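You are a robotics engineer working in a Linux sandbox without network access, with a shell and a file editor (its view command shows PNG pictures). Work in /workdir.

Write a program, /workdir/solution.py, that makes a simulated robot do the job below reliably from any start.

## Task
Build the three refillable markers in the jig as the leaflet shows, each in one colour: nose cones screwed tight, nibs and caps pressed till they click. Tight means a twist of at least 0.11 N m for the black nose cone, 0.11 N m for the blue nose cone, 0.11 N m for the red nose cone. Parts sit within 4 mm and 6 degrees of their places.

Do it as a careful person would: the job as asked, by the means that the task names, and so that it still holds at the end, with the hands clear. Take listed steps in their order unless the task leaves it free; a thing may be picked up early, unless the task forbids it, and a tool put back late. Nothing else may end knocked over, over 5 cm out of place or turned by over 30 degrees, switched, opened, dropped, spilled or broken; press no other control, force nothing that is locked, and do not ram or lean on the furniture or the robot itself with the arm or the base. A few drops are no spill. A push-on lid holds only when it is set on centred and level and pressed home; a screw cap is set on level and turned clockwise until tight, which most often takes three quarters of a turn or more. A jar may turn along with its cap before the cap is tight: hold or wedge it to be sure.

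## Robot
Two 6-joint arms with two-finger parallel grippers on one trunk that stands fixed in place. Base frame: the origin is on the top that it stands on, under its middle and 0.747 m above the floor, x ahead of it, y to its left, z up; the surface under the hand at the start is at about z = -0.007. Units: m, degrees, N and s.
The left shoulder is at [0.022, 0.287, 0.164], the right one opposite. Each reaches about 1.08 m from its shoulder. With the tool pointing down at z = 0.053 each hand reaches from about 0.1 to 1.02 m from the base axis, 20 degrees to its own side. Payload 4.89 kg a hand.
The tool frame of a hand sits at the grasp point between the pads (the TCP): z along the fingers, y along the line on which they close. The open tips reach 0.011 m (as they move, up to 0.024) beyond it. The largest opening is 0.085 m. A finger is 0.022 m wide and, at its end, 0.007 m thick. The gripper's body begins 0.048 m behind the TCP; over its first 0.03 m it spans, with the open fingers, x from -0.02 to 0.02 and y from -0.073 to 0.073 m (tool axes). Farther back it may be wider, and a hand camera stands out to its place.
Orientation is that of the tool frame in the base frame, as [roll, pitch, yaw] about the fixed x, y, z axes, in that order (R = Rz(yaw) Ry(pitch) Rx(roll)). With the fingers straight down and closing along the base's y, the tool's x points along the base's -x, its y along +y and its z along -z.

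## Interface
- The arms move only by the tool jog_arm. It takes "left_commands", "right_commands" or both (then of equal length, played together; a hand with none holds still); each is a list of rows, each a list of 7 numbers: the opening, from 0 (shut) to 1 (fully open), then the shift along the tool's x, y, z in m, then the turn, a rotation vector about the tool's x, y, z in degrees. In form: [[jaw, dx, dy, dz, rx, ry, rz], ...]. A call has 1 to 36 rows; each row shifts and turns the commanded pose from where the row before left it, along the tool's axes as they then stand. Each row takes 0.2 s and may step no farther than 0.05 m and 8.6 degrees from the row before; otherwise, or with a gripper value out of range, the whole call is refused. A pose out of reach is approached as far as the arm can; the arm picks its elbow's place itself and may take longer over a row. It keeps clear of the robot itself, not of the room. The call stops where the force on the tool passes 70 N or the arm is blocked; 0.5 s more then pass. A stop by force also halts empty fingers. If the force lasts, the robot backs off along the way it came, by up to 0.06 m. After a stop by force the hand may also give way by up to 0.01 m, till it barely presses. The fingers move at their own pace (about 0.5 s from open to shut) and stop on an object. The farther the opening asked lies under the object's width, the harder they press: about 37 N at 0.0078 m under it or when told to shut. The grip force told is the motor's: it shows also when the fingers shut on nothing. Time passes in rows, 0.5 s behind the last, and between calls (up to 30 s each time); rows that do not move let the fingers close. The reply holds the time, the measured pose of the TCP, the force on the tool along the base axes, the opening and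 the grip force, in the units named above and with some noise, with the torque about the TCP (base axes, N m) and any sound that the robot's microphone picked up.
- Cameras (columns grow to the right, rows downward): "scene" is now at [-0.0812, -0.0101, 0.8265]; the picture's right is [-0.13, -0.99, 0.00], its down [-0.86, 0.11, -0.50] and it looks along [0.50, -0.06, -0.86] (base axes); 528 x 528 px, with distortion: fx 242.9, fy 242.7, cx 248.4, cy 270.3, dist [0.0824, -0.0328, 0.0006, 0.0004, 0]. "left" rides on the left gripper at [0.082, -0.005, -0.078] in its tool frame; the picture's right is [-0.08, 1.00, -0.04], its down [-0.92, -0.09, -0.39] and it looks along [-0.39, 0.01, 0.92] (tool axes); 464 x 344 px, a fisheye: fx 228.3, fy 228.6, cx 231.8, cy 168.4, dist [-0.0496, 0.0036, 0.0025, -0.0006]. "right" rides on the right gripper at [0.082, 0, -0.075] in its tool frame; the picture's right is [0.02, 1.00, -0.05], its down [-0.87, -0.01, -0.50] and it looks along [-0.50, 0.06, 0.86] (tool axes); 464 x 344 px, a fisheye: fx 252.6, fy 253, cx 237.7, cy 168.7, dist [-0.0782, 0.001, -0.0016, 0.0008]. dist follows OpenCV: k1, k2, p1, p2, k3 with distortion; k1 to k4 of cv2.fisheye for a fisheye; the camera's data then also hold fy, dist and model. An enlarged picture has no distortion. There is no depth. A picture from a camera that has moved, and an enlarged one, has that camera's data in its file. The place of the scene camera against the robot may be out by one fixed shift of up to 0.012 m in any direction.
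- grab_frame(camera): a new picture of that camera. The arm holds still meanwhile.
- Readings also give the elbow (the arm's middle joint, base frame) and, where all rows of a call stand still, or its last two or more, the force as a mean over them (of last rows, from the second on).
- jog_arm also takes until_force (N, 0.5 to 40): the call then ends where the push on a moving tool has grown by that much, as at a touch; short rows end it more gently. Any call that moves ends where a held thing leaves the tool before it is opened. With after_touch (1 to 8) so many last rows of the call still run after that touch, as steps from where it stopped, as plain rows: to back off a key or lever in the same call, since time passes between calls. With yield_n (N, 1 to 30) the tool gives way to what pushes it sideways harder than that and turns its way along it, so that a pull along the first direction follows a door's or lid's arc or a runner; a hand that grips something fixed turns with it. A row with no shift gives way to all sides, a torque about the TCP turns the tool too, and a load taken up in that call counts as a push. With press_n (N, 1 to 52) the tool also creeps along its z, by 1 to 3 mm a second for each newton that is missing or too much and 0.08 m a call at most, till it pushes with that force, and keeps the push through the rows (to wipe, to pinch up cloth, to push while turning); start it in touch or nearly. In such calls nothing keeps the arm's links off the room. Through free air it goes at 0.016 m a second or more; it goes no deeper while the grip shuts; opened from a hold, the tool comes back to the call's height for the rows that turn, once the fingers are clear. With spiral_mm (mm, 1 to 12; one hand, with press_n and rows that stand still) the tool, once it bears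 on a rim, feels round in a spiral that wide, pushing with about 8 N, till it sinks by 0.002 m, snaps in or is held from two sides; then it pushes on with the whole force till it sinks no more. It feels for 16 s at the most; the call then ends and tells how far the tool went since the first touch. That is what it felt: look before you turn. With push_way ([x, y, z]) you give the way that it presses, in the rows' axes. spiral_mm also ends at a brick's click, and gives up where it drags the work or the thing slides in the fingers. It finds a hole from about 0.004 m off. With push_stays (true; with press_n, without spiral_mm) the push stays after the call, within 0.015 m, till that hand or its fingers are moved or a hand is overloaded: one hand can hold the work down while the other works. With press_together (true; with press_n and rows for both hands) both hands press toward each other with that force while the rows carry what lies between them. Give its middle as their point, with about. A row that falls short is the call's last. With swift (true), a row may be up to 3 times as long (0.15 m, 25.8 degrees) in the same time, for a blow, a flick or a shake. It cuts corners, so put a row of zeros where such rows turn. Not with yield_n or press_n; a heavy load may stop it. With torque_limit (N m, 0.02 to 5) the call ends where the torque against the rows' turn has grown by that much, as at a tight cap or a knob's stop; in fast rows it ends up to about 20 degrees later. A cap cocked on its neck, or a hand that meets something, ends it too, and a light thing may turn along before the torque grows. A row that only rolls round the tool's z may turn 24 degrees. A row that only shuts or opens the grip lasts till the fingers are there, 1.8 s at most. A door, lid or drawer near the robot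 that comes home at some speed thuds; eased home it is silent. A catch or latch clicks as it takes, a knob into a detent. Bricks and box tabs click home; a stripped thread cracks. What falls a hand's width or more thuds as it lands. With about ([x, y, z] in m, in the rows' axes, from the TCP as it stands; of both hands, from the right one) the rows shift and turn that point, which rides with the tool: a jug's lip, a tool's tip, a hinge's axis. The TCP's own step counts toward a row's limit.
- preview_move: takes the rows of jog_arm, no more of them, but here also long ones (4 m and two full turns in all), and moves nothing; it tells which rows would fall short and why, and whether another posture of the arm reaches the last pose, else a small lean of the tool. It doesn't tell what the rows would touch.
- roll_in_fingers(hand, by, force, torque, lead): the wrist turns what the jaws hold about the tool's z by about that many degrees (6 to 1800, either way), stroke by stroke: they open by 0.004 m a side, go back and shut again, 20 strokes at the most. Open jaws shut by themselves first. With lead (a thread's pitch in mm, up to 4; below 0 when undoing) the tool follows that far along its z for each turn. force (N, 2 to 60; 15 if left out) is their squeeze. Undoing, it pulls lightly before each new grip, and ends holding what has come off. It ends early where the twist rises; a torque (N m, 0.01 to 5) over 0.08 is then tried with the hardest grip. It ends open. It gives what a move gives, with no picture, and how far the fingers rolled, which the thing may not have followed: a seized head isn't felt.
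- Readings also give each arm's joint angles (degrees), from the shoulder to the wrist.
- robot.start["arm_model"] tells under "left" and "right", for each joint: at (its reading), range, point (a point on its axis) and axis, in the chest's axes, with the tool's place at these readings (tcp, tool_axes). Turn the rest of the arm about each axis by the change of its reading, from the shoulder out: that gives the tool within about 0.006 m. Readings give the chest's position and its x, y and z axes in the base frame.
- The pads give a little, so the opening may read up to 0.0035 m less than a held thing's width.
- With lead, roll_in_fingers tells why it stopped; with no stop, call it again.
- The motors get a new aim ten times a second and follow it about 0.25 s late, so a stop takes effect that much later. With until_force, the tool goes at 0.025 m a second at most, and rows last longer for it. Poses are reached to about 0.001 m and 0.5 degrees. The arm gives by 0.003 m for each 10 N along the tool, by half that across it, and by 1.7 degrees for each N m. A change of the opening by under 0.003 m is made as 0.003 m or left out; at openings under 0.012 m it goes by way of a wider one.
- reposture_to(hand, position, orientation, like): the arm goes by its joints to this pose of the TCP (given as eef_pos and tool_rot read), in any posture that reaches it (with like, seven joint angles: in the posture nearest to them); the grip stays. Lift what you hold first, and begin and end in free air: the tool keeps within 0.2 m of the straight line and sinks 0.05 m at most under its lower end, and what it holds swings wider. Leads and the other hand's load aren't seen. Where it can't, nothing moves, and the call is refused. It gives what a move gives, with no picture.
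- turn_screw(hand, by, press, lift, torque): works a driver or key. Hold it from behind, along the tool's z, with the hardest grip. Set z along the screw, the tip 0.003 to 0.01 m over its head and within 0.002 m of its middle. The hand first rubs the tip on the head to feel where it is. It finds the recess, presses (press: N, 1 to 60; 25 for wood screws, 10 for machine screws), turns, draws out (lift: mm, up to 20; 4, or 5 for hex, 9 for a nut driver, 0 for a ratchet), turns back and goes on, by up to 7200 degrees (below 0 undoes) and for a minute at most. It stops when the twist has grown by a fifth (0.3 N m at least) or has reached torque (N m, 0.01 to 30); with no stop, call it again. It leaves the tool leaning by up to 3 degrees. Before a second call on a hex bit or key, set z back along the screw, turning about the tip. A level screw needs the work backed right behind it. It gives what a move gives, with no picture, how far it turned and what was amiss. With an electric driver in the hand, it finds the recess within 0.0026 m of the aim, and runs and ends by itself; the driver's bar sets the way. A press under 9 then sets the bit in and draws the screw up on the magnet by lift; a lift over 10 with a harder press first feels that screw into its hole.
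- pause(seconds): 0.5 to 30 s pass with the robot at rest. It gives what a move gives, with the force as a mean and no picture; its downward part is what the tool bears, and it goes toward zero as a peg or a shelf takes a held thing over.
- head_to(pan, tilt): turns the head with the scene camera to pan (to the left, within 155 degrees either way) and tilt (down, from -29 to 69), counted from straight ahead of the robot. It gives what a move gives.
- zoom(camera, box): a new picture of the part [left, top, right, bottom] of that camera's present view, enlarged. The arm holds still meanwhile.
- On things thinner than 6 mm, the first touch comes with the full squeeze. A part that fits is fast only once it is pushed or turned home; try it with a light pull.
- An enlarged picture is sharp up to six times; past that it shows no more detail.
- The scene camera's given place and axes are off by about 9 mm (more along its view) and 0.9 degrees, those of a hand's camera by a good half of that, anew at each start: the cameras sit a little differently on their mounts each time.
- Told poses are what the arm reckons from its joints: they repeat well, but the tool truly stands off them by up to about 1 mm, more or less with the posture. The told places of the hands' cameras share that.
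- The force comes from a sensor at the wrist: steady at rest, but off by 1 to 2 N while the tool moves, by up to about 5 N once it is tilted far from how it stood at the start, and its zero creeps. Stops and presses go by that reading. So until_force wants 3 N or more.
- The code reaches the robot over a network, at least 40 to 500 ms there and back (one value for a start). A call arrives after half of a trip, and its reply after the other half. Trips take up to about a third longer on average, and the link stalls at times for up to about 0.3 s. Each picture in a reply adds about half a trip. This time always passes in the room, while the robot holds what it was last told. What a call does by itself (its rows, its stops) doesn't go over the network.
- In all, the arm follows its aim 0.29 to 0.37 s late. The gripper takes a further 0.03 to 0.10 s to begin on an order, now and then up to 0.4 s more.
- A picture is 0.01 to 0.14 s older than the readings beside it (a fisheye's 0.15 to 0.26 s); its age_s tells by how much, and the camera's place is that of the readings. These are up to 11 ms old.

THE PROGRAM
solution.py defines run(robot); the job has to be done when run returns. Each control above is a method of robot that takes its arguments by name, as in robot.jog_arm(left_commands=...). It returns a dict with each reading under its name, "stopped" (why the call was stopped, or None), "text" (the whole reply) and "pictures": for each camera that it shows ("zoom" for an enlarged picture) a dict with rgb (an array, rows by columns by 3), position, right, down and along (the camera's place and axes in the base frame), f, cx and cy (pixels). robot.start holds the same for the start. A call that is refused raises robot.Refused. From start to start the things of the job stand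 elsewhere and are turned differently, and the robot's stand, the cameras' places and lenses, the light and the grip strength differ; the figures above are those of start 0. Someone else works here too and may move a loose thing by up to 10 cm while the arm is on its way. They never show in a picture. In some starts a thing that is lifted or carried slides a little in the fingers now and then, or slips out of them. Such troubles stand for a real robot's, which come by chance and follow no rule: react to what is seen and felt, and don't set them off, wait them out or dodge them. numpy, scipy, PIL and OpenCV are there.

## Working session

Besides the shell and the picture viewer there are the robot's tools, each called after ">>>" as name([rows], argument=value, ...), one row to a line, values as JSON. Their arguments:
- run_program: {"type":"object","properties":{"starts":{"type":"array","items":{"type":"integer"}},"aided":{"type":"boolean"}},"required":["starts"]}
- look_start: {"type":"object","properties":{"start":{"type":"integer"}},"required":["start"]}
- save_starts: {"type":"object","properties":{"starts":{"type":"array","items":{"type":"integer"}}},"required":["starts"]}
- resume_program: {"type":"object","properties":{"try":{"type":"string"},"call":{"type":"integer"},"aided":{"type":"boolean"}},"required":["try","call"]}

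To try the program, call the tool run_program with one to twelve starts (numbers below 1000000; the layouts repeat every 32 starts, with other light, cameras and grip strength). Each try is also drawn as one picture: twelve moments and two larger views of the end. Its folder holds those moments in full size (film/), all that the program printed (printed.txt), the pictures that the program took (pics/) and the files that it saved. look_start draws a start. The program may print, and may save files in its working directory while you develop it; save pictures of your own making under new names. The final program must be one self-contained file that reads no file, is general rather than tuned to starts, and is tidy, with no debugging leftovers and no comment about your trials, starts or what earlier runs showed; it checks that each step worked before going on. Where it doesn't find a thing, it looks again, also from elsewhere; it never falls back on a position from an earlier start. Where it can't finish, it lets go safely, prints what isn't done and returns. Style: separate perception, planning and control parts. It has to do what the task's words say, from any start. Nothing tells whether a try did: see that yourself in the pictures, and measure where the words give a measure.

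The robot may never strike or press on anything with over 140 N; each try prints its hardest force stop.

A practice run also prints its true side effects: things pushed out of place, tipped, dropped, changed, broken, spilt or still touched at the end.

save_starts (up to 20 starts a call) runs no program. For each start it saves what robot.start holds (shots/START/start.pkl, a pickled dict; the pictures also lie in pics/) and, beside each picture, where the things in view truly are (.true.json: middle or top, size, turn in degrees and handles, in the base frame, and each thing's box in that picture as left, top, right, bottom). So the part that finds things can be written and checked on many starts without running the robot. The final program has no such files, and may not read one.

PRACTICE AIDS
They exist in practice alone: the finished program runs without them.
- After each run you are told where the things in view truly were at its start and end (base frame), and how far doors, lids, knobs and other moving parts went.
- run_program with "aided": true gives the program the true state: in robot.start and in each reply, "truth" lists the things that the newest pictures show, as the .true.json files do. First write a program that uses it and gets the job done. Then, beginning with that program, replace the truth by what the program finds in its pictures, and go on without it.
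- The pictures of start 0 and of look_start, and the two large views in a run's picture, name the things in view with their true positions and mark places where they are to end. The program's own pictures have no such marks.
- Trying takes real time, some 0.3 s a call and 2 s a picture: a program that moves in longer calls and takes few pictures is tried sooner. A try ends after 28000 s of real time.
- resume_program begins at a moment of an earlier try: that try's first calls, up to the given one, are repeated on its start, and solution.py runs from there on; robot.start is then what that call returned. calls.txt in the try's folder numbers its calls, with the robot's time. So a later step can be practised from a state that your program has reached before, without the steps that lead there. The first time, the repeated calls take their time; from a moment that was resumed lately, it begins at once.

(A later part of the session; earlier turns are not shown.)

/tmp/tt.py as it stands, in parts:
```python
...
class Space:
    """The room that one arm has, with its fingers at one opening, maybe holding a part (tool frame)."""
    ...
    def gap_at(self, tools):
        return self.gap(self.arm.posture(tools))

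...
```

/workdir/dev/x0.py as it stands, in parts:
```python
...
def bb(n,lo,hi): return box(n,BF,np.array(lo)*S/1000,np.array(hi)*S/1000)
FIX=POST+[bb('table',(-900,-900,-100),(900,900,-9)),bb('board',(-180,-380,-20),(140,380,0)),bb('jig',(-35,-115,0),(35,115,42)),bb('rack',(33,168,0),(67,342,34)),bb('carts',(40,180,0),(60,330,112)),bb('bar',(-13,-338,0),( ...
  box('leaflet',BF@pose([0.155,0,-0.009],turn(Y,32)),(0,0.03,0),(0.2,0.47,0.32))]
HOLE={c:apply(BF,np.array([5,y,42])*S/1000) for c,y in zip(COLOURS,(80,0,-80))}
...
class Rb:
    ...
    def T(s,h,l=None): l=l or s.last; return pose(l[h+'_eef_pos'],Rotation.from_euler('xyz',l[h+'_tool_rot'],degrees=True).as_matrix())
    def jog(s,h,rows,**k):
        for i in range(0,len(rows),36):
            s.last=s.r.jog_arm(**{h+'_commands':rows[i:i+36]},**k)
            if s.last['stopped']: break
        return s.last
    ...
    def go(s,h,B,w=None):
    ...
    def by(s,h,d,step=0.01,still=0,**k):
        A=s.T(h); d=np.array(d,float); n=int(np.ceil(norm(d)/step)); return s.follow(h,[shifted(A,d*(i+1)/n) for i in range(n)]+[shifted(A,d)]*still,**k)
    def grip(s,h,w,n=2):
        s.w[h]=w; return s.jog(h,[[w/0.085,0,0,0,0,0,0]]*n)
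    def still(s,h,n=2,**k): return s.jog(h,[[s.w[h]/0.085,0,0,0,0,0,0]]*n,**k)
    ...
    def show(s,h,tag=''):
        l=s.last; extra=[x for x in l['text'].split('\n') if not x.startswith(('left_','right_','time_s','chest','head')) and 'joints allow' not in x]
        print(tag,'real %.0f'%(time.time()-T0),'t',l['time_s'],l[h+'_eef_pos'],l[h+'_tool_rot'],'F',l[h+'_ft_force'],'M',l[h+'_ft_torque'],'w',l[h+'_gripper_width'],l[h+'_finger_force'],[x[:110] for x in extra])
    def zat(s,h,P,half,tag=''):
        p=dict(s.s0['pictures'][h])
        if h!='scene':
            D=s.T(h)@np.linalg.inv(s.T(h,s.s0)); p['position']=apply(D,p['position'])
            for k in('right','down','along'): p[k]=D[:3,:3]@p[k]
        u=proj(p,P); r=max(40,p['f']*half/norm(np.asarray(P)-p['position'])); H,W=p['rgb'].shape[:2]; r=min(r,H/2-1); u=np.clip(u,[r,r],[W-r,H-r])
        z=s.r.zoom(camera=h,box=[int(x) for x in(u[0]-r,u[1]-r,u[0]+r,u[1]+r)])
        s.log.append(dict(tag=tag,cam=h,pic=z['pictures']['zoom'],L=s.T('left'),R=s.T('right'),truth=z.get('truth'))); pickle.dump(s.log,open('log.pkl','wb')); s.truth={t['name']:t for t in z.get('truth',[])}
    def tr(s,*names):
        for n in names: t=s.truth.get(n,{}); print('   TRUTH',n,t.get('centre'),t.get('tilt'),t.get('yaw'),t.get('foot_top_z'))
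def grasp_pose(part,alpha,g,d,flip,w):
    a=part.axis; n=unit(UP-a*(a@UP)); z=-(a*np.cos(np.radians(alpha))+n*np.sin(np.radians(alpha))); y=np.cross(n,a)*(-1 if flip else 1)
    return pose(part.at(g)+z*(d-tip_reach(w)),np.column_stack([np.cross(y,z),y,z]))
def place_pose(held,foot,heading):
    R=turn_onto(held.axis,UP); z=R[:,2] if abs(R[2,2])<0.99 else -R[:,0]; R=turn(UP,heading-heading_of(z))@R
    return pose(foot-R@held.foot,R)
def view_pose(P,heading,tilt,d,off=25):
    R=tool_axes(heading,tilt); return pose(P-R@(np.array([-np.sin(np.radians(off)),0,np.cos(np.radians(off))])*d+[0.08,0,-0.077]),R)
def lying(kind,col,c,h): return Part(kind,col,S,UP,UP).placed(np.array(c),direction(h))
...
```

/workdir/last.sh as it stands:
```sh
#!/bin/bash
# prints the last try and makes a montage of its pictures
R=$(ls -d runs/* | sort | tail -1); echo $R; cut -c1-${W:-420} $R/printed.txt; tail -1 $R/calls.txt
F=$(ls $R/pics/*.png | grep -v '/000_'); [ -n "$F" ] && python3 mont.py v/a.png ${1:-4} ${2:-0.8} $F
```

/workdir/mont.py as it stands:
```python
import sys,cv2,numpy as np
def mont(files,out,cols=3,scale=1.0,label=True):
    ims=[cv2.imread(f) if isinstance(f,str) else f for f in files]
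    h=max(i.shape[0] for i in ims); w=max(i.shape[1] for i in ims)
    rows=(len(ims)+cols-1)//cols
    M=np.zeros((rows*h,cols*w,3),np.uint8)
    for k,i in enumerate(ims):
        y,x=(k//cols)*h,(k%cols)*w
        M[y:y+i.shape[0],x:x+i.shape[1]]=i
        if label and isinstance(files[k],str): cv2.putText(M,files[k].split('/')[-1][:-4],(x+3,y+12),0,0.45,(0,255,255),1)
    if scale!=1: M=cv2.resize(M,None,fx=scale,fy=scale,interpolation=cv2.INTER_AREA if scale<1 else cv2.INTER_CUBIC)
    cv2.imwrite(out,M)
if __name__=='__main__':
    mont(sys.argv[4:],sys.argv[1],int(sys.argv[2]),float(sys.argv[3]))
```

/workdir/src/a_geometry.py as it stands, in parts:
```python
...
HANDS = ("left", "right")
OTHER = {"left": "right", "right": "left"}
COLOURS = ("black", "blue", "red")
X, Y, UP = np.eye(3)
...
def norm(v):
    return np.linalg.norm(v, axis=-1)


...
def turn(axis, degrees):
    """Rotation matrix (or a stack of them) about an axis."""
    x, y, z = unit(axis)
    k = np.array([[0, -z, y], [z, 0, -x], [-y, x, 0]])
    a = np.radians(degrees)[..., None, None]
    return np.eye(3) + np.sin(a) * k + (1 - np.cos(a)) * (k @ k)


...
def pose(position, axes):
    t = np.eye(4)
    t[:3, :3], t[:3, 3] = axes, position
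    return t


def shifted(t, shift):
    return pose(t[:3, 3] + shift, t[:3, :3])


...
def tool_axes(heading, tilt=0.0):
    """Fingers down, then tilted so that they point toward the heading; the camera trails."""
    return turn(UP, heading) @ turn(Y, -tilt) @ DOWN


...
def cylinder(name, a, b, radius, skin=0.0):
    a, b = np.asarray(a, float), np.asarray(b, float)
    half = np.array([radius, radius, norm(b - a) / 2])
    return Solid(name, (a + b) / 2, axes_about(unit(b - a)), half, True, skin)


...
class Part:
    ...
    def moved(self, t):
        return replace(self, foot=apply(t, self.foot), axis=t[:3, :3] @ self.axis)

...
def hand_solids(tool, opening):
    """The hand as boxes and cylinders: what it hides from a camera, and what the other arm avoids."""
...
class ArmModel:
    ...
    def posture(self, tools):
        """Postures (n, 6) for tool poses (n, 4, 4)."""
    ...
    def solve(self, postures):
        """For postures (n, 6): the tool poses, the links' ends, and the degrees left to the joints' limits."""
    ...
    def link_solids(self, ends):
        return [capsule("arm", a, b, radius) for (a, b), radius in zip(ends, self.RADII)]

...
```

View /workdir/v/a.png

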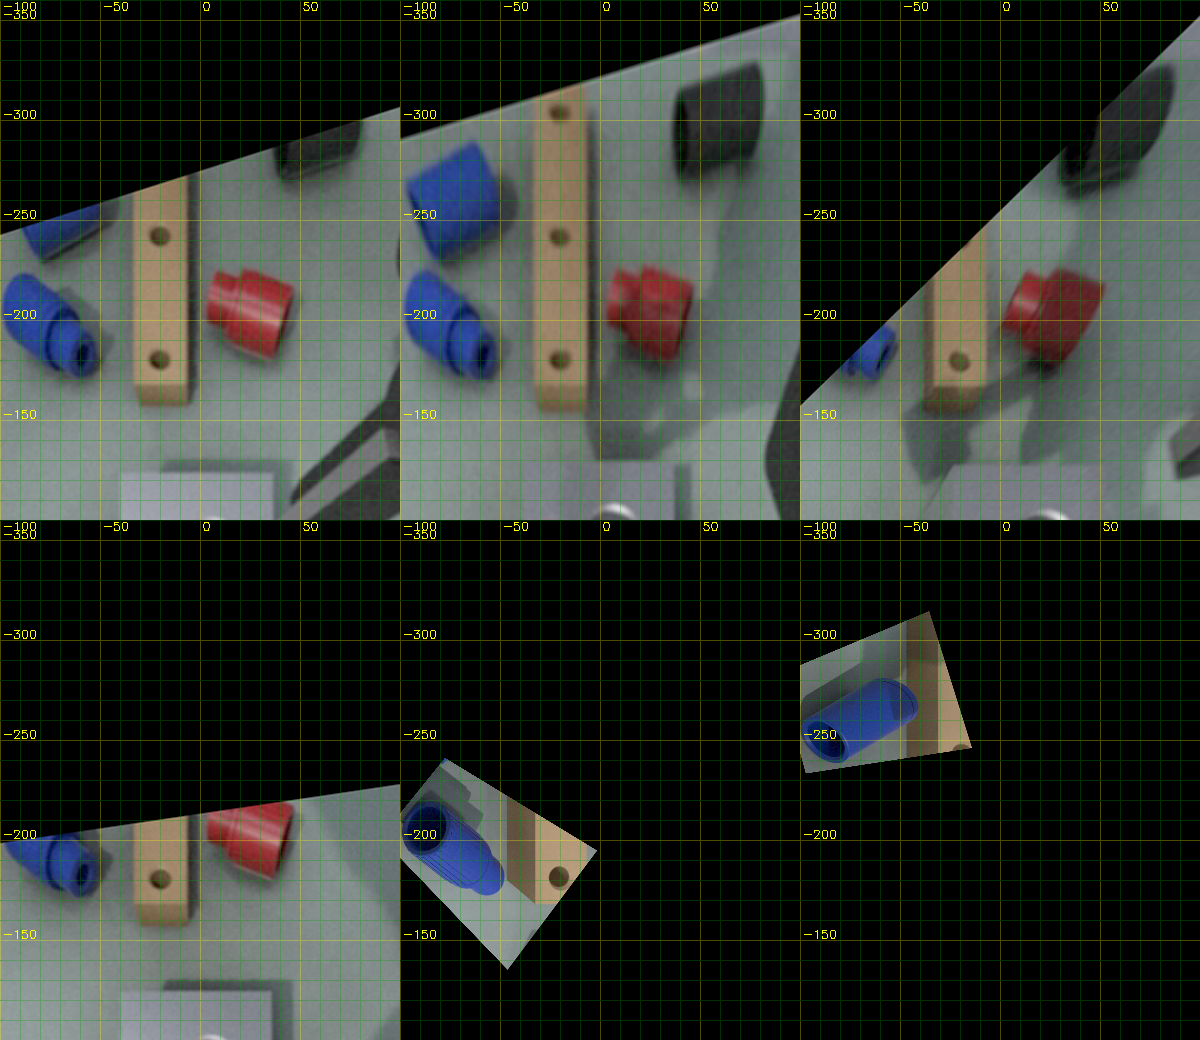

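```bash
cd /workdir && sed -i "s/bb('bar',(-13,-338,0),(13,-172,16))/bb('bar',(-34.5,-335,0),(-8,-175,16))/" dev/x0.py && cat > dev/e9.py <<'EOF'
def run(robot):
    b=Rb(robot); H=HOLE['red']*[1,1,0]+[0.0005,-0.0002,0]
    b.extra=[cylinder('m',H,H+UP*0.10,0.015)]
    h='right'
    p=lying('cone','red',[0.4125,-0.2337,0.0157],211.5)
    G=grasp_pose(p,70,0.018,0.006,False,0.028)
    b.go(h,shifted(G,UP*0.05),0.04); b.by(h,-UP*0.05,step=0.005,until_force=4); b.show(h,'down'); print(G[:3,3])
    assert norm(b.T(h)[:3,3]-G[:3,3])<0.002
    b.grip(h,0); b.show(h,'grip'); b.by(h,UP*0.05); b.show(h,'up')
    held=p.moved(np.linalg.inv(G)); P=place_pose(held,H+UP*0.122,100)
    b.go(h,shifted(P,UP*0.03)); b.by(h,-UP*0.03,still=2); b.show(h,'hover'); print(held.moved(b.T(h)).centre)
    b.zat(h,H+UP*0.12,0.04); b.zat('left',H+UP*0.12,0.04); b.tr('red nose cone','red barrel')
    b.by(h,-UP*0.03,step=0.002,until_force=4); b.show(h,'touch');  print(held.moved(b.T(h)).foot)
    b.zat(h,H+UP*0.12,0.04); b.zat('left',H+UP*0.12,0.04); b.tr('red nose cone','red barrel')
    b.by(h,-UP*0.01,step=0.002,until_force=10); b.show(h,'press');  print(held.moved(b.T(h)).foot)
    b.grip(h,0.045); b.by(h,-b.T(h)[:3,2]*0.05); b.zat('left',H+UP*0.12,0.04); b.tr('red nose cone','red barrel')
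    G=pose(H+UP*(0.104+0.005+0.024),tool_axes(10))
    b.go(h,shifted(G,UP*0.05)); b.by(h,-UP*0.05); b.show(h,'on cone')
    b.last=robot.roll_in_fingers(hand=h,by=720,force=20,torque=0.13,lead=2); b.show(h,'roll'); print(b.last['text'][-900:])
    b.zat('left',H+UP*0.12,0.04); b.tr('red nose cone','red barrel')
EOF
cat src/a_geometry.py src/c_planning.py dev/x0.py dev/e9.py > solution.py
```

```text
(no output)
```

>>> resume_program(try="runs/010_start0", call=53, aided=true)

```text
start 0: the program ran to its end; ended at 229 s after 24 calls; force stops 0; side effects: the hand isn't clear of rm barrel red; picture: runs/012_start0/film.png
truly, at the start (base frame, m): black barrel middle [0.204, 0.18, 0.021], turned 101.0 degrees; black ink cartridge middle [0.361, 0.148, 0.057], turned -127.0 degrees; blue barrel middle [0.192, 0.24, 0.021], turned 101.0 degrees; blue ink cartridge middle [0.349, 0.209, 0.057], turned 94.0 degrees; red barrel middle [0.216, 0.119, 0.021], turned 101.0 degrees; red ink cartridge middle [0.337, 0.269, 0.057], turned -143.0 degrees; black nose cone middle [0.238, -0.262, 0.016], turned -108.0 degrees; black felt nib middle [0.431, 0.001, 0.006], turned 74.0 degrees; black broad cap middle [0.467, -0.322, 0.015], turned 8.0 degrees; blue nose cone middle [0.317, -0.244, 0.016], turned 50.0 degrees; blue felt nib middle [0.368, -0.418, -0.002], turned 21.0 degrees; blue broad cap middle [0.33, -0.308, 0.015], turned -4.0 degrees; red nose cone middle [0.414, -0.236, 0.016], turned -148.0 degrees; red felt nib middle [0.568, -0.339, -0.002], turned -17.0 degrees; red broad cap middle [0.508, -0.166, 0.015], turned 46.0 degrees; refillable marker leaflet middle [0.552, 0.256, 0.126], turned -80.0 degrees
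truly, at the end (base frame, m): black barrel middle [0.204, 0.18, 0.021], turned 101.0 degrees; black ink cartridge middle [0.361, 0.148, 0.057], turned -127.0 degrees; blue barrel middle [0.192, 0.24, 0.021], turned 101.0 degrees; blue ink cartridge middle [0.349, 0.208, 0.057], turned 94.0 degrees; red barrel middle [0.37, -0.113, 0.057], turned 13.0 degrees; red ink cartridge middle [0.37, -0.113, 0.066], turned -140.0 degrees; black nose cone middle [0.242, -0.263, 0.015], turned -18.0 degrees; black felt nib middle [0.432, 0.001, 0.006], turned -13.0 degrees; black broad cap middle [0.467, -0.32, 0.015], turned 82.0 degrees; blue nose cone middle [0.315, -0.243, 0.016], turned 139.0 degrees; blue felt nib middle [0.368, -0.418, -0.002], turned 21.0 degrees; blue broad cap middle [0.33, -0.306, 0.015], turned 70.0 degrees; red nose cone middle [0.37, -0.113, 0.121], turned -65.0 degrees; red felt nib middle [0.568, -0.339, -0.002], turned -17.0 degrees; red broad cap middle [0.506, -0.163, 0.015], turned 128.0 degrees; marker jig middle [0.35, -0.039, 0.022], turned -79.0 degrees
3, 0.07, 0.03] w 0.0272 37.2 []
up real 23 t 133.3 [0.4082, -0.2361, 0.082] [-180.0, -19.7, 31.5] F [1.1, 0.1, -0.4] M [0.01, 0.13, 0.01] w 0.0272 36.7 []
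hover real 43 t 151.3 [0.3729, -0.1299, 0.1459] [-179.8, 70.0, -80.0] F [-0.3, 0.0, -1.4] M [0.26, -0.03, 0.01] w 0.0272 37.1 []
[ 0.3701 -0.1135  0.1409]
   TRUTH red nose cone [0.37, -0.113, 0.141] 1 -66.0 [0.122, 0.16]
   TRUTH red barrel [0.37, -0.113, 0.057] 0 10.0 [0.009, 0.105]
touch real 50 t 155.7 [0.373, -0.1299, 0.1256] [179.4, 70.2, -80.8] F [-0.9, 0.5, -0.2] M [0.3, -0.01, -0.03] w 0.0272 36.8 ['stopped in row 13 (right hand): the force on the tool changed by as much as was asked; the commanded pose now ']
[ 0.3701 -0.1135  0.1016]
   TRUTH red nose cone [0.37, -0.113, 0.121] 0 -66.0 [0.101, 0.14]
   TRUTH red barrel [0.37, -0.113, 0.057] 0 9.0 [0.009, 0.105]
press real 56 t 158.2 [0.3733, -0.13, 0.1255] [179.2, 70.3, -80.9] F [-1.3, 0.9, 0.1] M [0.36, 0.04, -0.02] w 0.0272 36.4 ['stopped in row 3 (right hand): the force on the tool changed by as much as was asked; the commanded pose now l']
[ 0.3703 -0.1135  0.1015]
   TRUTH red nose cone [0.371, -0.113, 0.121] 0 -66.0 [0.102, 0.14]
   TRUTH red barrel [0.371, -0.113, 0.057] 0 9.0 [0.009, 0.105]
on cone real 67 t 176.5 [0.3694, -0.1135, 0.1329] [179.9, 0.1, -169.7] F [0.7, -0.1, -0.1] M [0.02, 0.09, 0.0] w 0.0452 0.1 []
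roll real 138 t 228.2 [0.3695, -0.1135, 0.1324] [179.1, 0.0, -169.2] F [0.5, -0.2, 0.3] M [0.03, 0.07, 0.0] w 0.0415 0.1 ['fingers rolled: 720.0', 'strokes: 6']
time_s: 228.2
left_eef_pos: [0.2902, -0.0186, 0.1519]
left_tool_rot: [179.6, 20.0, 129.8]
left_ft_force: [-0.1, -0.3, 0.7]
left_mean force: [-0.02, -0.27, 0.68]
left_ft_torque: [0.08, 0.02, 0.03]
left_gripper_width: 0.0853
left_finger_force: 0.1
left_joint angles: [46.1, -1.1, 0.0, 129.5, 148.4, 88.9, -3.9]
left_elbow: [0.0491, 0.4209, 0.589]
right_eef_pos: [0.3695, -0.1135, 0.1324]
right_tool_rot: [179.1, 0.0, -169.2]
right_ft_force: [0.5, -0.2, 0.3]
right_mean force: [0.29, -0.18, 0.32]
right_ft_torque: [0.03, 0.07, 0.0]
right_gripper_width: 0.0415
right_finger_force: 0.1
right_joint angles: [26.3, -2.1, 0.0, 125.4, 123.5, 89.1, 15.5]
right_elbow: [0.0429, -0.4211, 0.5891]
chest position: [-0.0001, -0.0, 0.1638]
chest axes: [[1.0, 0.0, 0.0], [0.0, 1.0, 0.0], [0.0, 0.0, 1.0]]
head pan, tilt: [-7.3, 59.7]
fingers rolled: 720.0
strokes: 6
   TRUTH red nose cone [0.37, -0.113, 0.121] 0 -65.0 [0.101, 0.14]
   TRUTH red barrel [0.37, -0.113, 0.057] 0 13.0 [0.009, 0.105]
```

```bash
cd /workdir && W=700 ./last.sh 3 1; tail -22 runs/012*/calls.txt
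```

```text
runs/012_start0
down real 20 t 129.7 [0.4082, -0.2361, 0.0322] [-180.0, -19.7, 31.5] F [1.0, 0.0, -0.3] M [0.03, 0.11, 0.05] w 0.0401 0.1 []
[ 0.4082 -0.2363  0.0323]
grip real 21 t 131.3 [0.4082, -0.2361, 0.0322] [-180.0, -19.7, 31.5] F [0.7, 0.0, -0.3] M [0.03, 0.07, 0.03] w 0.0272 37.2 []
up real 23 t 133.3 [0.4082, -0.2361, 0.082] [-180.0, -19.7, 31.5] F [1.1, 0.1, -0.4] M [0.01, 0.13, 0.01] w 0.0272 36.7 []
hover real 43 t 151.3 [0.3729, -0.1299, 0.1459] [-179.8, 70.0, -80.0] F [-0.3, 0.0, -1.4] M [0.26, -0.03, 0.01] w 0.0272 37.1 []
[ 0.3701 -0.1135  0.1409]
   TRUTH red nose cone [0.37, -0.113, 0.141] 1 -66.0 [0.122, 0.16]
   TRUTH red barrel [0.37, -0.113, 0.057] 0 10.0 [0.009, 0.105]
touch real 50 t 155.7 [0.373, -0.1299, 0.1256] [179.4, 70.2, -80.8] F [-0.9, 0.5, -0.2] M [0.3, -0.01, -0.03] w 0.0272 36.8 ['stopped in row 13 (right hand): the force on the tool changed by as much as was asked; the commanded pose now ']
[ 0.3701 -0.1135  0.1016]
   TRUTH red nose cone [0.37, -0.113, 0.121] 0 -66.0 [0.101, 0.14]
   TRUTH red barrel [0.37, -0.113, 0.057] 0 9.0 [0.009, 0.105]
press real 56 t 158.2 [0.3733, -0.13, 0.1255] [179.2, 70.3, -80.9] F [-1.3, 0.9, 0.1] M [0.36, 0.04, -0.02] w 0.0272 36.4 ['stopped in row 3 (right hand): the force on the tool changed by as much as was asked; the commanded pose now l']
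[ 0.3703 -0.1135  0.1015]
   TRUTH red nose cone [0.371, -0.113, 0.121] 0 -66.0 [0.102, 0.14]
   TRUTH red barrel [0.371, -0.113, 0.057] 0 9.0 [0.009, 0.105]
on cone real 67 t 176.5 [0.3694, -0.1135, 0.1329] [179.9, 0.1, -169.7] F [0.7, -0.1, -0.1] M [0.02, 0.09, 0.0] w 0.0452 0.1 []
roll real 138 t 228.2 [0.3695, -0.1135, 0.1324] [179.1, 0.0, -169.2] F [0.5, -0.2, 0.3] M [0.03, 0.07, 0.0] w 0.0415 0.1 ['fingers rolled: 720.0', 'strokes: 6']
time_s: 228.2
left_eef_pos: [0.2902, -0.0186, 0.1519]
left_tool_rot: [179.6, 20.0, 129.8]
left_ft_force: [-0.1, -0.3, 0.7]
left_mean force: [-0.02, -0.27, 0.68]
left_ft_torque: [0.08, 0.02, 0.03]
left_gripper_width: 0.0853
left_finger_force: 0.1
left_joint angles: [46.1, -1.1, 0.0, 129.5, 148.4, 88.9, -3.9]
left_elbow: [0.0491, 0.4209, 0.589]
right_eef_pos: [0.3695, -0.1135, 0.1324]
right_tool_rot: [179.1, 0.0, -169.2]
right_ft_force: [0.5, -0.2, 0.3]
right_mean force: [0.29, -0.18, 0.32]
right_ft_torque: [0.03, 0.07, 0.0]
right_gripper_width: 0.0415
right_finger_force: 0.1
right_joint angles: [26.3, -2.1, 0.0, 125.4, 123.5, 89.1, 15.5]
right_elbow: [0.0429, -0.4211, 0.5891]
chest position: [-0.0001, -0.0, 0.1638]
chest axes: [[1.0, 0.0, 0.0], [0.0, 1.0, 0.0], [0.0, 0.0, 1.0]]
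head pan, tilt: [-7.3, 59.7]
fingers rolled: 720.0
strokes: 6
   TRUTH red nose cone [0.37, -0.113, 0.121] 0 -65.0 [0.101, 0.14]
   TRUTH red barrel [0.37, -0.113, 0.057] 0 13.0 [0.009, 0.105]
77 228.6 s zoom
56 129.7 s jog_arm
57 131.3 s jog_arm
58 133.3 s jog_arm
59 141.6 s jog_arm
60 147.7 s jog_arm
61 149.3 s jog_arm
62 151.3 s jog_arm
63 151.6 s zoom
64 152.1 s zoom
65 155.7 s jog_arm
66 156.0 s zoom
67 156.5 s zoom
68 158.2 s jog_arm
69 159.8 s jog_arm
70 161.8 s jog_arm
71 162.2 s zoom
72 170.6 s jog_arm
73 172.9 s jog_arm
74 174.5 s jog_arm
75 176.5 s jog_arm
76 228.2 s roll_in_fingers
77 228.6 s zoom
```

View /workdir/v/a.png

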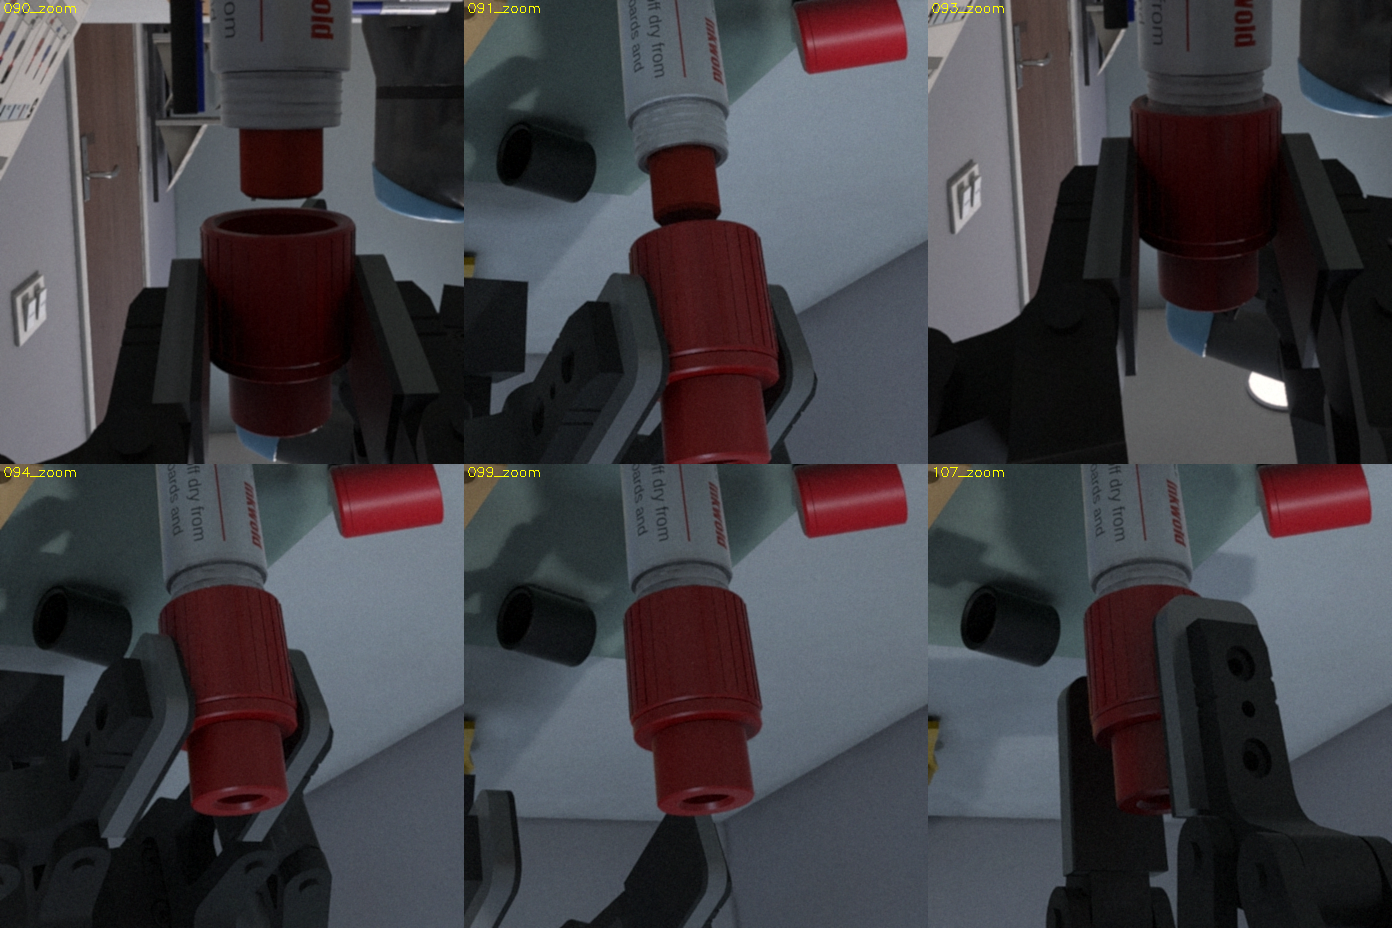

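```bash
cd /workdir && cat > /tmp/t.py <<'EOF'
class Fake: start=pickle.load(open('/workdir/shots/0/start.pkl','rb'))
b=Rb(Fake)
for col in COLOURS:
  H=HOLE[col]*[1,1,0]; oth=[cylinder('m',HOLE[c]*[1,1,0],HOLE[c]*[1,1,0]+UP*0.14,0.015) for c in COLOURS if c!=col]
  for h in HANDS:
    o=OTHER[h]; q=b.arm[o].posture(pose(H+UP*0.133,tool_axes(0)))[0]; sol=[]
    for roll in range(-160,161,40):
        q[5]=roll; T,e,sl=b.arm[o].solve(q); sol+=hand_solids(T[0],0.042)
    sol+=b.arm[o].link_solids(e[0])
    for tilt in (55,60,65,70,75,80):
      for flip in (0,180):
        hs=np.arange(-180,180,10); Ts=[]
        for x in hs:
            R=tool_axes(x,tilt)@turn(UP,flip); Ts.append(pose(H+UP*0.068+R[:,2]*(0.008-0.024),R))
        g1=Space(b.arm[h],FIX+oth,0.04).gap_at(Ts); g2=Space(b.arm[h],sol,0.04).gap_at(Ts)
        print(col,h,tilt,flip,' '.join(f'{x}:{a*1000:.0f}/{c*1000:.0f}' for x,a,c in zip(hs,g1,g2) if a>0.002 and c>0.0))
EOF
cat src/a_geometry.py src/c_planning.py dev/x0.py /tmp/t.py > /tmp/tt.py; python3 /tmp/tt.py
```

```text
black left 55 0 
black left 55 180 
black left 60 0 
black left 60 180 
black left 65 0 -40:8/5 -30:8/5 -20:8/5 -10:8/5
black left 65 180 
black left 70 0 
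black left 70 180 
black left 75 0 
black left 75 180 
black left 80 0 
black left 80 180 
black right 55 0 
black right 55 180 
black right 60 0 
black right 60 180 
black right 65 0 30:6/6
black right 65 180 
black right 70 0 
black right 70 180 
black right 75 0 
black right 75 180 
black right 80 0 
black right 80 180 
blue left 55 0 
blue left 55 180 
blue left 60 0 
blue left 60 180 
blue left 65 0 
blue left 65 180 
blue left 70 0 
blue left 70 180 
blue left 75 0 
blue left 75 180 
blue left 80 0 
blue left 80 180 
blue right 55 0 
blue right 55 180 
blue right 60 0 
blue right 60 180 
blue right 65 0 10:8/6 20:8/5 30:6/6 170:4/6
blue right 65 180 
blue right 70 0 
blue right 70 180 
blue right 75 0 
blue right 75 180 
blue right 80 0 
blue right 80 180 -180:14/10 170:8/11
red left 55 0 
red left 55 180 
red left 60 0 
red left 60 180 
red left 65 0 170:9/5
red left 65 180 
red left 70 0 
red left 70 180 
red left 75 0 
red left 75 180 
red left 80 0 
red left 80 180 160:6/11
red right 55 0 
red right 55 180 
red right 60 0 
red right 60 180 
red right 65 0 0:8/6 10:8/5 110:8/5 120:8/6 130:8/5 140:8/6 150:8/5 160:8/6
red right 65 180 
red right 70 0 
red right 70 180 
red right 75 0 
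red right 75 180 
red right 80 0 
red right 80 180 90:6/10 100:8/11 110:14/9 120:15/10 130:15/10 140:15/11 150:15/9 160:15/10 170:14/10
```

```bash
cd /workdir && cat > /tmp/t.py <<'EOF'
class Fake: start=pickle.load(open('/workdir/shots/0/start.pkl','rb'))
b=Rb(Fake)
for col in COLOURS:
  H=HOLE[col]*[1,1,0]; oth=[cylinder('m',HOLE[c]*[1,1,0],HOLE[c]*[1,1,0]+UP*0.14,0.015) for c in COLOURS if c!=col]
  for h in HANDS:
    o=OTHER[h]; q=b.arm[o].posture(pose(H+UP*0.129,tool_axes(0)))[0]; sol=[]
    for roll in range(-160,161,20):
        q[5]=roll; T,e,sl=b.arm[o].solve(q); sol.append(hand_solids(T[0],0.042))
    links=b.arm[o].link_solids(e[0])
    for tilt in (50,55,60,65):
      for flip in (0,):
        hs=np.arange(-180,180,10); Ts=[]
        for x in hs:
            R=tool_axes(x,tilt)@turn(UP,flip); Ts.append(pose(H+UP*0.064+R[:,2]*(0.006-0.024),R))
        g1=Space(b.arm[h],FIX+oth,0.04).gap_at(Ts); g3=Space(b.arm[h],links,0.04).gap_at(Ts); g2=np.array([Space(b.arm[h],s,0.026).gap_at(Ts) for s in sol]); g2=np.max([g2[i:i+7].min(0) for i in range(len(g2)-6)],0)
        print(col,h,tilt,flip,' '.join(f'{x}:{a*1000:.0f}/{c*1000:.0f}/{d*1000:.0f}' for x,a,c,d in zip(hs,g1,g2,g3) if a>0.002 and c>0.0 and d>0))
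EOF
cat src/a_geometry.py src/c_planning.py dev/x0.py /tmp/t.py > /tmp/tt.py; python3 /tmp/tt.py
```

```text
black left 50 0 
black left 55 0 
black left 60 0 -50:7/2/16 -40:11/3/27 -30:11/2/42 -20:11/3/42 -10:11/2/39 0:11/3/31
black left 65 0 -40:5/7/13 -30:5/7/39 -20:5/7/32 -10:5/7/29
black right 50 0 
black right 55 0 
black right 60 0 20:8/3/42 30:5/1/42 170:3/1/42
black right 65 0 30:5/8/42
blue left 50 0 
blue left 55 0 
blue left 60 0 -180:3/3/42 170:3/2/42
blue left 65 0 
blue right 50 0 
blue right 55 0 
blue right 60 0 -180:11/3/42 0:11/3/33 10:11/1/40 20:11/3/42 30:5/1/42 170:3/1/42
blue right 65 0 10:5/7/30 20:5/7/34 30:5/7/41 170:5/7/42
red left 50 0 
red left 55 0 
red left 60 0 -160:5/1/42 170:11/3/42
red left 65 0 170:6/7/42
red right 50 0 
red right 55 0 
red right 60 0 -10:3/3/29 0:11/1/35 10:11/3/37 20:11/1/12 90:3/3/42 100:4/1/42 110:11/3/42 120:11/1/42 130:11/3/42 140:11/1/42 150:11/3/42 160:11/1/42 170:11/3/42
red right 65 0 0:5/7/24 10:5/7/25 110:5/7/42 120:5/7/42 130:5/7/42 140:5/7/42 150:5/7/42 160:5/7/42
```

```bash
cd /workdir && cat >> dev/x0.py <<'EOF'
def brief(b,h,tag,*names):
    l=b.last; t={x['name']:x for x in l.get('truth',[])}
    extra=[x[:150] for x in l['text'].split('\n') if not x.startswith(('left_','right_','time_s','chest','head')) and 'joints allow' not in x]
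    print(tag,'t',l['time_s'],l[h+'_eef_pos'],'roll',l[h+'_joint angles'][6],'F',l.get(h+'_mean force',l[h+'_ft_force']),'M',l[h+'_ft_torque'],'w',l[h+'_gripper_width'],l[h+'_finger_force'],[(t[n].get('yaw'),t[n].get('tilt'),t[n].get('foot_top_z')) for n in names if n in t],extra)
EOF
cat > dev/e10.py <<'EOF'
def run(robot):
    b=Rb(robot); H=HOLE['red']*[1,1,0]+[0.0005,-0.0002,0]; h='right'; N=('red nose cone','red barrel')
    b.zat('left',H+UP*0.11,0.04)
    b.by(h,UP*0.04); q=b.arm[h].posture(pose(H+UP*0.1525,tool_axes(0)))[0]; q[5]=100; G=b.arm[h].solve(q)[0][0]
    b.go('left',view_pose(H+UP*0.115,-50,20,0.30,50))
    b.go(h,shifted(G,UP*0.02)); b.by(h,-UP*0.02,still=1); b.grip(h,0); brief(b,h,'grip',*N)
    b.still(h,6,press_n=15,push_stays=True); brief(b,h,'press',*N)
    for i in range(10):
        b.jog(h,[[0,0,0,0,0,0,8]]*3+[[0]*7]*2,press_n=15,push_stays=True,torque_limit=0.13); brief(b,h,i,*N)
    b.zat('left',H+UP*0.11,0.04); b.tr(*N)
EOF
cat src/a_geometry.py src/c_planning.py dev/x0.py dev/e10.py > solution.py
```

```text
(no output)
```

>>> resume_program(try="runs/012_start0", call=75, aided=true)

```text
start 0: the program ran to its end; ended at 215 s after 20 calls; force stops 0; side effects: rm nose red is still touched; picture: runs/013_start0/film.png
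truly, at the start (base frame, m): black barrel middle [0.204, 0.18, 0.021], turned 101.0 degrees; black ink cartridge middle [0.361, 0.148, 0.057], turned -127.0 degrees; blue barrel middle [0.192, 0.24, 0.021], turned 101.0 degrees; blue ink cartridge middle [0.349, 0.209, 0.057], turned 94.0 degrees; red barrel middle [0.216, 0.119, 0.021], turned 101.0 degrees; red ink cartridge middle [0.337, 0.269, 0.057], turned -143.0 degrees; black nose cone middle [0.238, -0.262, 0.016], turned -108.0 degrees; black felt nib middle [0.431, 0.001, 0.006], turned 74.0 degrees; black broad cap middle [0.467, -0.322, 0.015], turned 8.0 degrees; blue nose cone middle [0.317, -0.244, 0.016], turned 50.0 degrees; blue felt nib middle [0.368, -0.418, -0.002], turned 21.0 degrees; blue broad cap middle [0.33, -0.308, 0.015], turned -4.0 degrees; red nose cone middle [0.414, -0.236, 0.016], turned -148.0 degrees; red felt nib middle [0.568, -0.339, -0.002], turned -17.0 degrees; red broad cap middle [0.508, -0.166, 0.015], turned 46.0 degrees; refillable marker leaflet middle [0.552, 0.256, 0.126], turned -80.0 degrees
truly, at the end (base frame, m): black barrel middle [0.204, 0.18, 0.021], turned 101.0 degrees; black ink cartridge middle [0.361, 0.148, 0.057], turned -127.0 degrees; blue barrel middle [0.192, 0.24, 0.021], turned 101.0 degrees; blue ink cartridge middle [0.349, 0.208, 0.057], turned 94.0 degrees; red barrel middle [0.37, -0.113, 0.057], turned -3.0 degrees; red ink cartridge middle [0.371, -0.114, 0.065], turned -156.0 degrees; black nose cone middle [0.242, -0.263, 0.015], turned -18.0 degrees; black felt nib middle [0.432, 0.001, 0.006], turned -13.0 degrees; black broad cap middle [0.467, -0.32, 0.015], turned 82.0 degrees; blue nose cone middle [0.315, -0.243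, 0.016], turned 139.0 degrees; blue broad cap middle [0.331, -0.306, 0.015], turned 70.0 degrees; red nose cone middle [0.37, -0.114, 0.119], turned 54.0 degrees; red felt nib middle [0.568, -0.339, -0.002], turned -17.0 degrees; red broad cap middle [0.506, -0.163, 0.015], turned 128.0 degrees; marker jig middle [0.35, -0.039, 0.022], turned -79.0 degrees; marker parts board middle [0.331, -0.043, 0.014], turned -79.0 degrees
grip t 191.8 [0.3693, -0.1143, 0.1529] roll -100.2 F [0.13, 0.04, 0.36] M [0.01, 0.02, 0.02] w 0.0197 37.1 [(-66.0, 0, [0.101, 0.14]), (6.0, 0, [0.009, 0.105])] []
press t 193.9 [0.37, -0.1137, 0.1524] roll -100.1 F [-0.21, -0.42, 13.56] M [0.01, 0.02, 0.01] w 0.0197 36.7 [(-66.0, 0, [0.101, 0.139]), (6.0, 0, [0.009, 0.104])] []
0 t 196.0 [0.3701, -0.1134, 0.1523] roll -76.1 F [0.08, -1.13, 14.51] M [-0.01, -0.02, 0.01] w 0.0197 37.1 [(-90.0, 0, [0.101, 0.139]), (5.0, 0, [0.009, 0.104])] []
1 t 198.0 [0.3696, -0.1138, 0.1521] roll -52.1 F [0.06, -0.08, 14.76] M [-0.02, 0.08, 0.02] w 0.0197 36.7 [(-114.0, 0, [0.101, 0.139]), (4.0, 0, [0.009, 0.104])] []
2 t 200.0 [0.3699, -0.1133, 0.152] roll -27.9 F [-0.25, -0.57, 14.93] M [-0.03, 0.07, 0.01] w 0.0197 36.2 [(-138.0, 0, [0.101, 0.139]), (3.0, 0, [0.009, 0.104])] []
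3 t 202.0 [0.3699, -0.1132, 0.1521] roll -3.9 F [-0.34, -0.13, 14.5] M [0.04, 0.03, 0.0] w 0.0197 36.9 [(-162.0, 0, [0.101, 0.139]), (2.0, 0, [0.009, 0.104])] []
4 t 204.1 [0.3697, -0.1137, 0.1519] roll 20.1 F [0.08, -0.38, 14.63] M [0.01, 0.02, 0.02] w 0.0197 37.2 [(174.0, 0, [0.101, 0.139]), (1.0, 0, [0.009, 0.104])] []
5 t 206.1 [0.3698, -0.1134, 0.1518] roll 44.0 F [-0.42, -0.54, 14.99] M [-0.06, 0.07, 0.01] w 0.0197 36.7 [(150.0, 0, [0.1, 0.139]), (0.0, 0, [0.009, 0.104])] []
6 t 208.1 [0.3698, -0.1139, 0.1517] roll 67.9 F [0.4, -0.7, 15.01] M [0.03, 0.12, 0.01] w 0.0197 36.8 [(126.0, 0, [0.1, 0.139]), (-1.0, 0, [0.009, 0.104])] []
7 t 210.1 [0.3698, -0.114, 0.1516] roll 92.0 F [-0.04, 0.16, 15.08] M [0.02, 0.09, 0.01] w 0.0197 37.3 [(102.0, 1, [0.1, 0.139]), (-2.0, 1, [0.009, 0.104])] []
8 t 212.1 [0.3698, -0.1135, 0.1515] roll 115.8 F [-0.26, -0.76, 15.28] M [-0.02, 0.1, 0.01] w 0.0197 36.4 [(78.0, 0, [0.1, 0.138]), (-2.0, 0, [0.009, 0.104])] []
9 t 214.1 [0.3699, -0.114, 0.1513] roll 139.8 F [-0.1, 0.11, 14.94] M [0.0, 0.02, 0.01] w 0.0197 36.6 [(54.0, 1, [0.1, 0.138]), (-3.0, 1, [0.009, 0.104])] []
   TRUTH red nose cone [0.37, -0.114, 0.119] 1 54.0 [0.1, 0.138]
   TRUTH red barrel [0.37, -0.113, 0.057] 1 -3.0 [0.009, 0.104]
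```

```bash
cd /workdir && W=700 ./last.sh 3 1
```

```text
runs/013_start0
grip t 191.8 [0.3693, -0.1143, 0.1529] roll -100.2 F [0.13, 0.04, 0.36] M [0.01, 0.02, 0.02] w 0.0197 37.1 [(-66.0, 0, [0.101, 0.14]), (6.0, 0, [0.009, 0.105])] []
press t 193.9 [0.37, -0.1137, 0.1524] roll -100.1 F [-0.21, -0.42, 13.56] M [0.01, 0.02, 0.01] w 0.0197 36.7 [(-66.0, 0, [0.101, 0.139]), (6.0, 0, [0.009, 0.104])] []
0 t 196.0 [0.3701, -0.1134, 0.1523] roll -76.1 F [0.08, -1.13, 14.51] M [-0.01, -0.02, 0.01] w 0.0197 37.1 [(-90.0, 0, [0.101, 0.139]), (5.0, 0, [0.009, 0.104])] []
1 t 198.0 [0.3696, -0.1138, 0.1521] roll -52.1 F [0.06, -0.08, 14.76] M [-0.02, 0.08, 0.02] w 0.0197 36.7 [(-114.0, 0, [0.101, 0.139]), (4.0, 0, [0.009, 0.104])] []
2 t 200.0 [0.3699, -0.1133, 0.152] roll -27.9 F [-0.25, -0.57, 14.93] M [-0.03, 0.07, 0.01] w 0.0197 36.2 [(-138.0, 0, [0.101, 0.139]), (3.0, 0, [0.009, 0.104])] []
3 t 202.0 [0.3699, -0.1132, 0.1521] roll -3.9 F [-0.34, -0.13, 14.5] M [0.04, 0.03, 0.0] w 0.0197 36.9 [(-162.0, 0, [0.101, 0.139]), (2.0, 0, [0.009, 0.104])] []
4 t 204.1 [0.3697, -0.1137, 0.1519] roll 20.1 F [0.08, -0.38, 14.63] M [0.01, 0.02, 0.02] w 0.0197 37.2 [(174.0, 0, [0.101, 0.139]), (1.0, 0, [0.009, 0.104])] []
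5 t 206.1 [0.3698, -0.1134, 0.1518] roll 44.0 F [-0.42, -0.54, 14.99] M [-0.06, 0.07, 0.01] w 0.0197 36.7 [(150.0, 0, [0.1, 0.139]), (0.0, 0, [0.009, 0.104])] []
6 t 208.1 [0.3698, -0.1139, 0.1517] roll 67.9 F [0.4, -0.7, 15.01] M [0.03, 0.12, 0.01] w 0.0197 36.8 [(126.0, 0, [0.1, 0.139]), (-1.0, 0, [0.009, 0.104])] []
7 t 210.1 [0.3698, -0.114, 0.1516] roll 92.0 F [-0.04, 0.16, 15.08] M [0.02, 0.09, 0.01] w 0.0197 37.3 [(102.0, 1, [0.1, 0.139]), (-2.0, 1, [0.009, 0.104])] []
8 t 212.1 [0.3698, -0.1135, 0.1515] roll 115.8 F [-0.26, -0.76, 15.28] M [-0.02, 0.1, 0.01] w 0.0197 36.4 [(78.0, 0, [0.1, 0.138]), (-2.0, 0, [0.009, 0.104])] []
9 t 214.1 [0.3699, -0.114, 0.1513] roll 139.8 F [-0.1, 0.11, 14.94] M [0.0, 0.02, 0.01] w 0.0197 36.6 [(54.0, 1, [0.1, 0.138]), (-3.0, 1, [0.009, 0.104])] []
   TRUTH red nose cone [0.37, -0.114, 0.119] 1 54.0 [0.1, 0.138]
   TRUTH red barrel [0.37, -0.113, 0.057] 1 -3.0 [0.009, 0.104]
95 214.5 s zoom
```

```bash
cd /workdir && cat > dev/e11.py <<'EOF'
def run(robot):
    b=Rb(robot); H=HOLE['red']*[1,1,0]+[0.0005,-0.0002,0]; h='right'; N=('red nose cone','red barrel')
    b.zat('left',H+UP*0.11,0.04)
    for st in range(2):
        b.by(h,UP*0.002); b.grip(h,0.03); r=b.last[h+'_joint angles'][6]
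        b.jog(h,[[0.03/0.085,0,0,0,0,0,(-160-r)/15]]*15); b.grip(h,0)
        b.still(h,6,press_n=25,push_stays=True); brief(b,h,'press',*N)
        for i in range(16):
            b.jog(h,[[0,0,0,0,0,0,5]]*4+[[0]*7]*2,press_n=25,push_stays=True,torque_limit=0.13); brief(b,h,i,*N)
            if abs(b.last[h+'_ft_torque'][2])>0.13 or b.last['stopped']: break
        b.zat('left',H+UP*0.11,0.04); b.tr(*N)
        if i<15: break
EOF
cat src/a_geometry.py src/c_planning.py dev/x0.py dev/e11.py > solution.py
```

```text
(no output)
```

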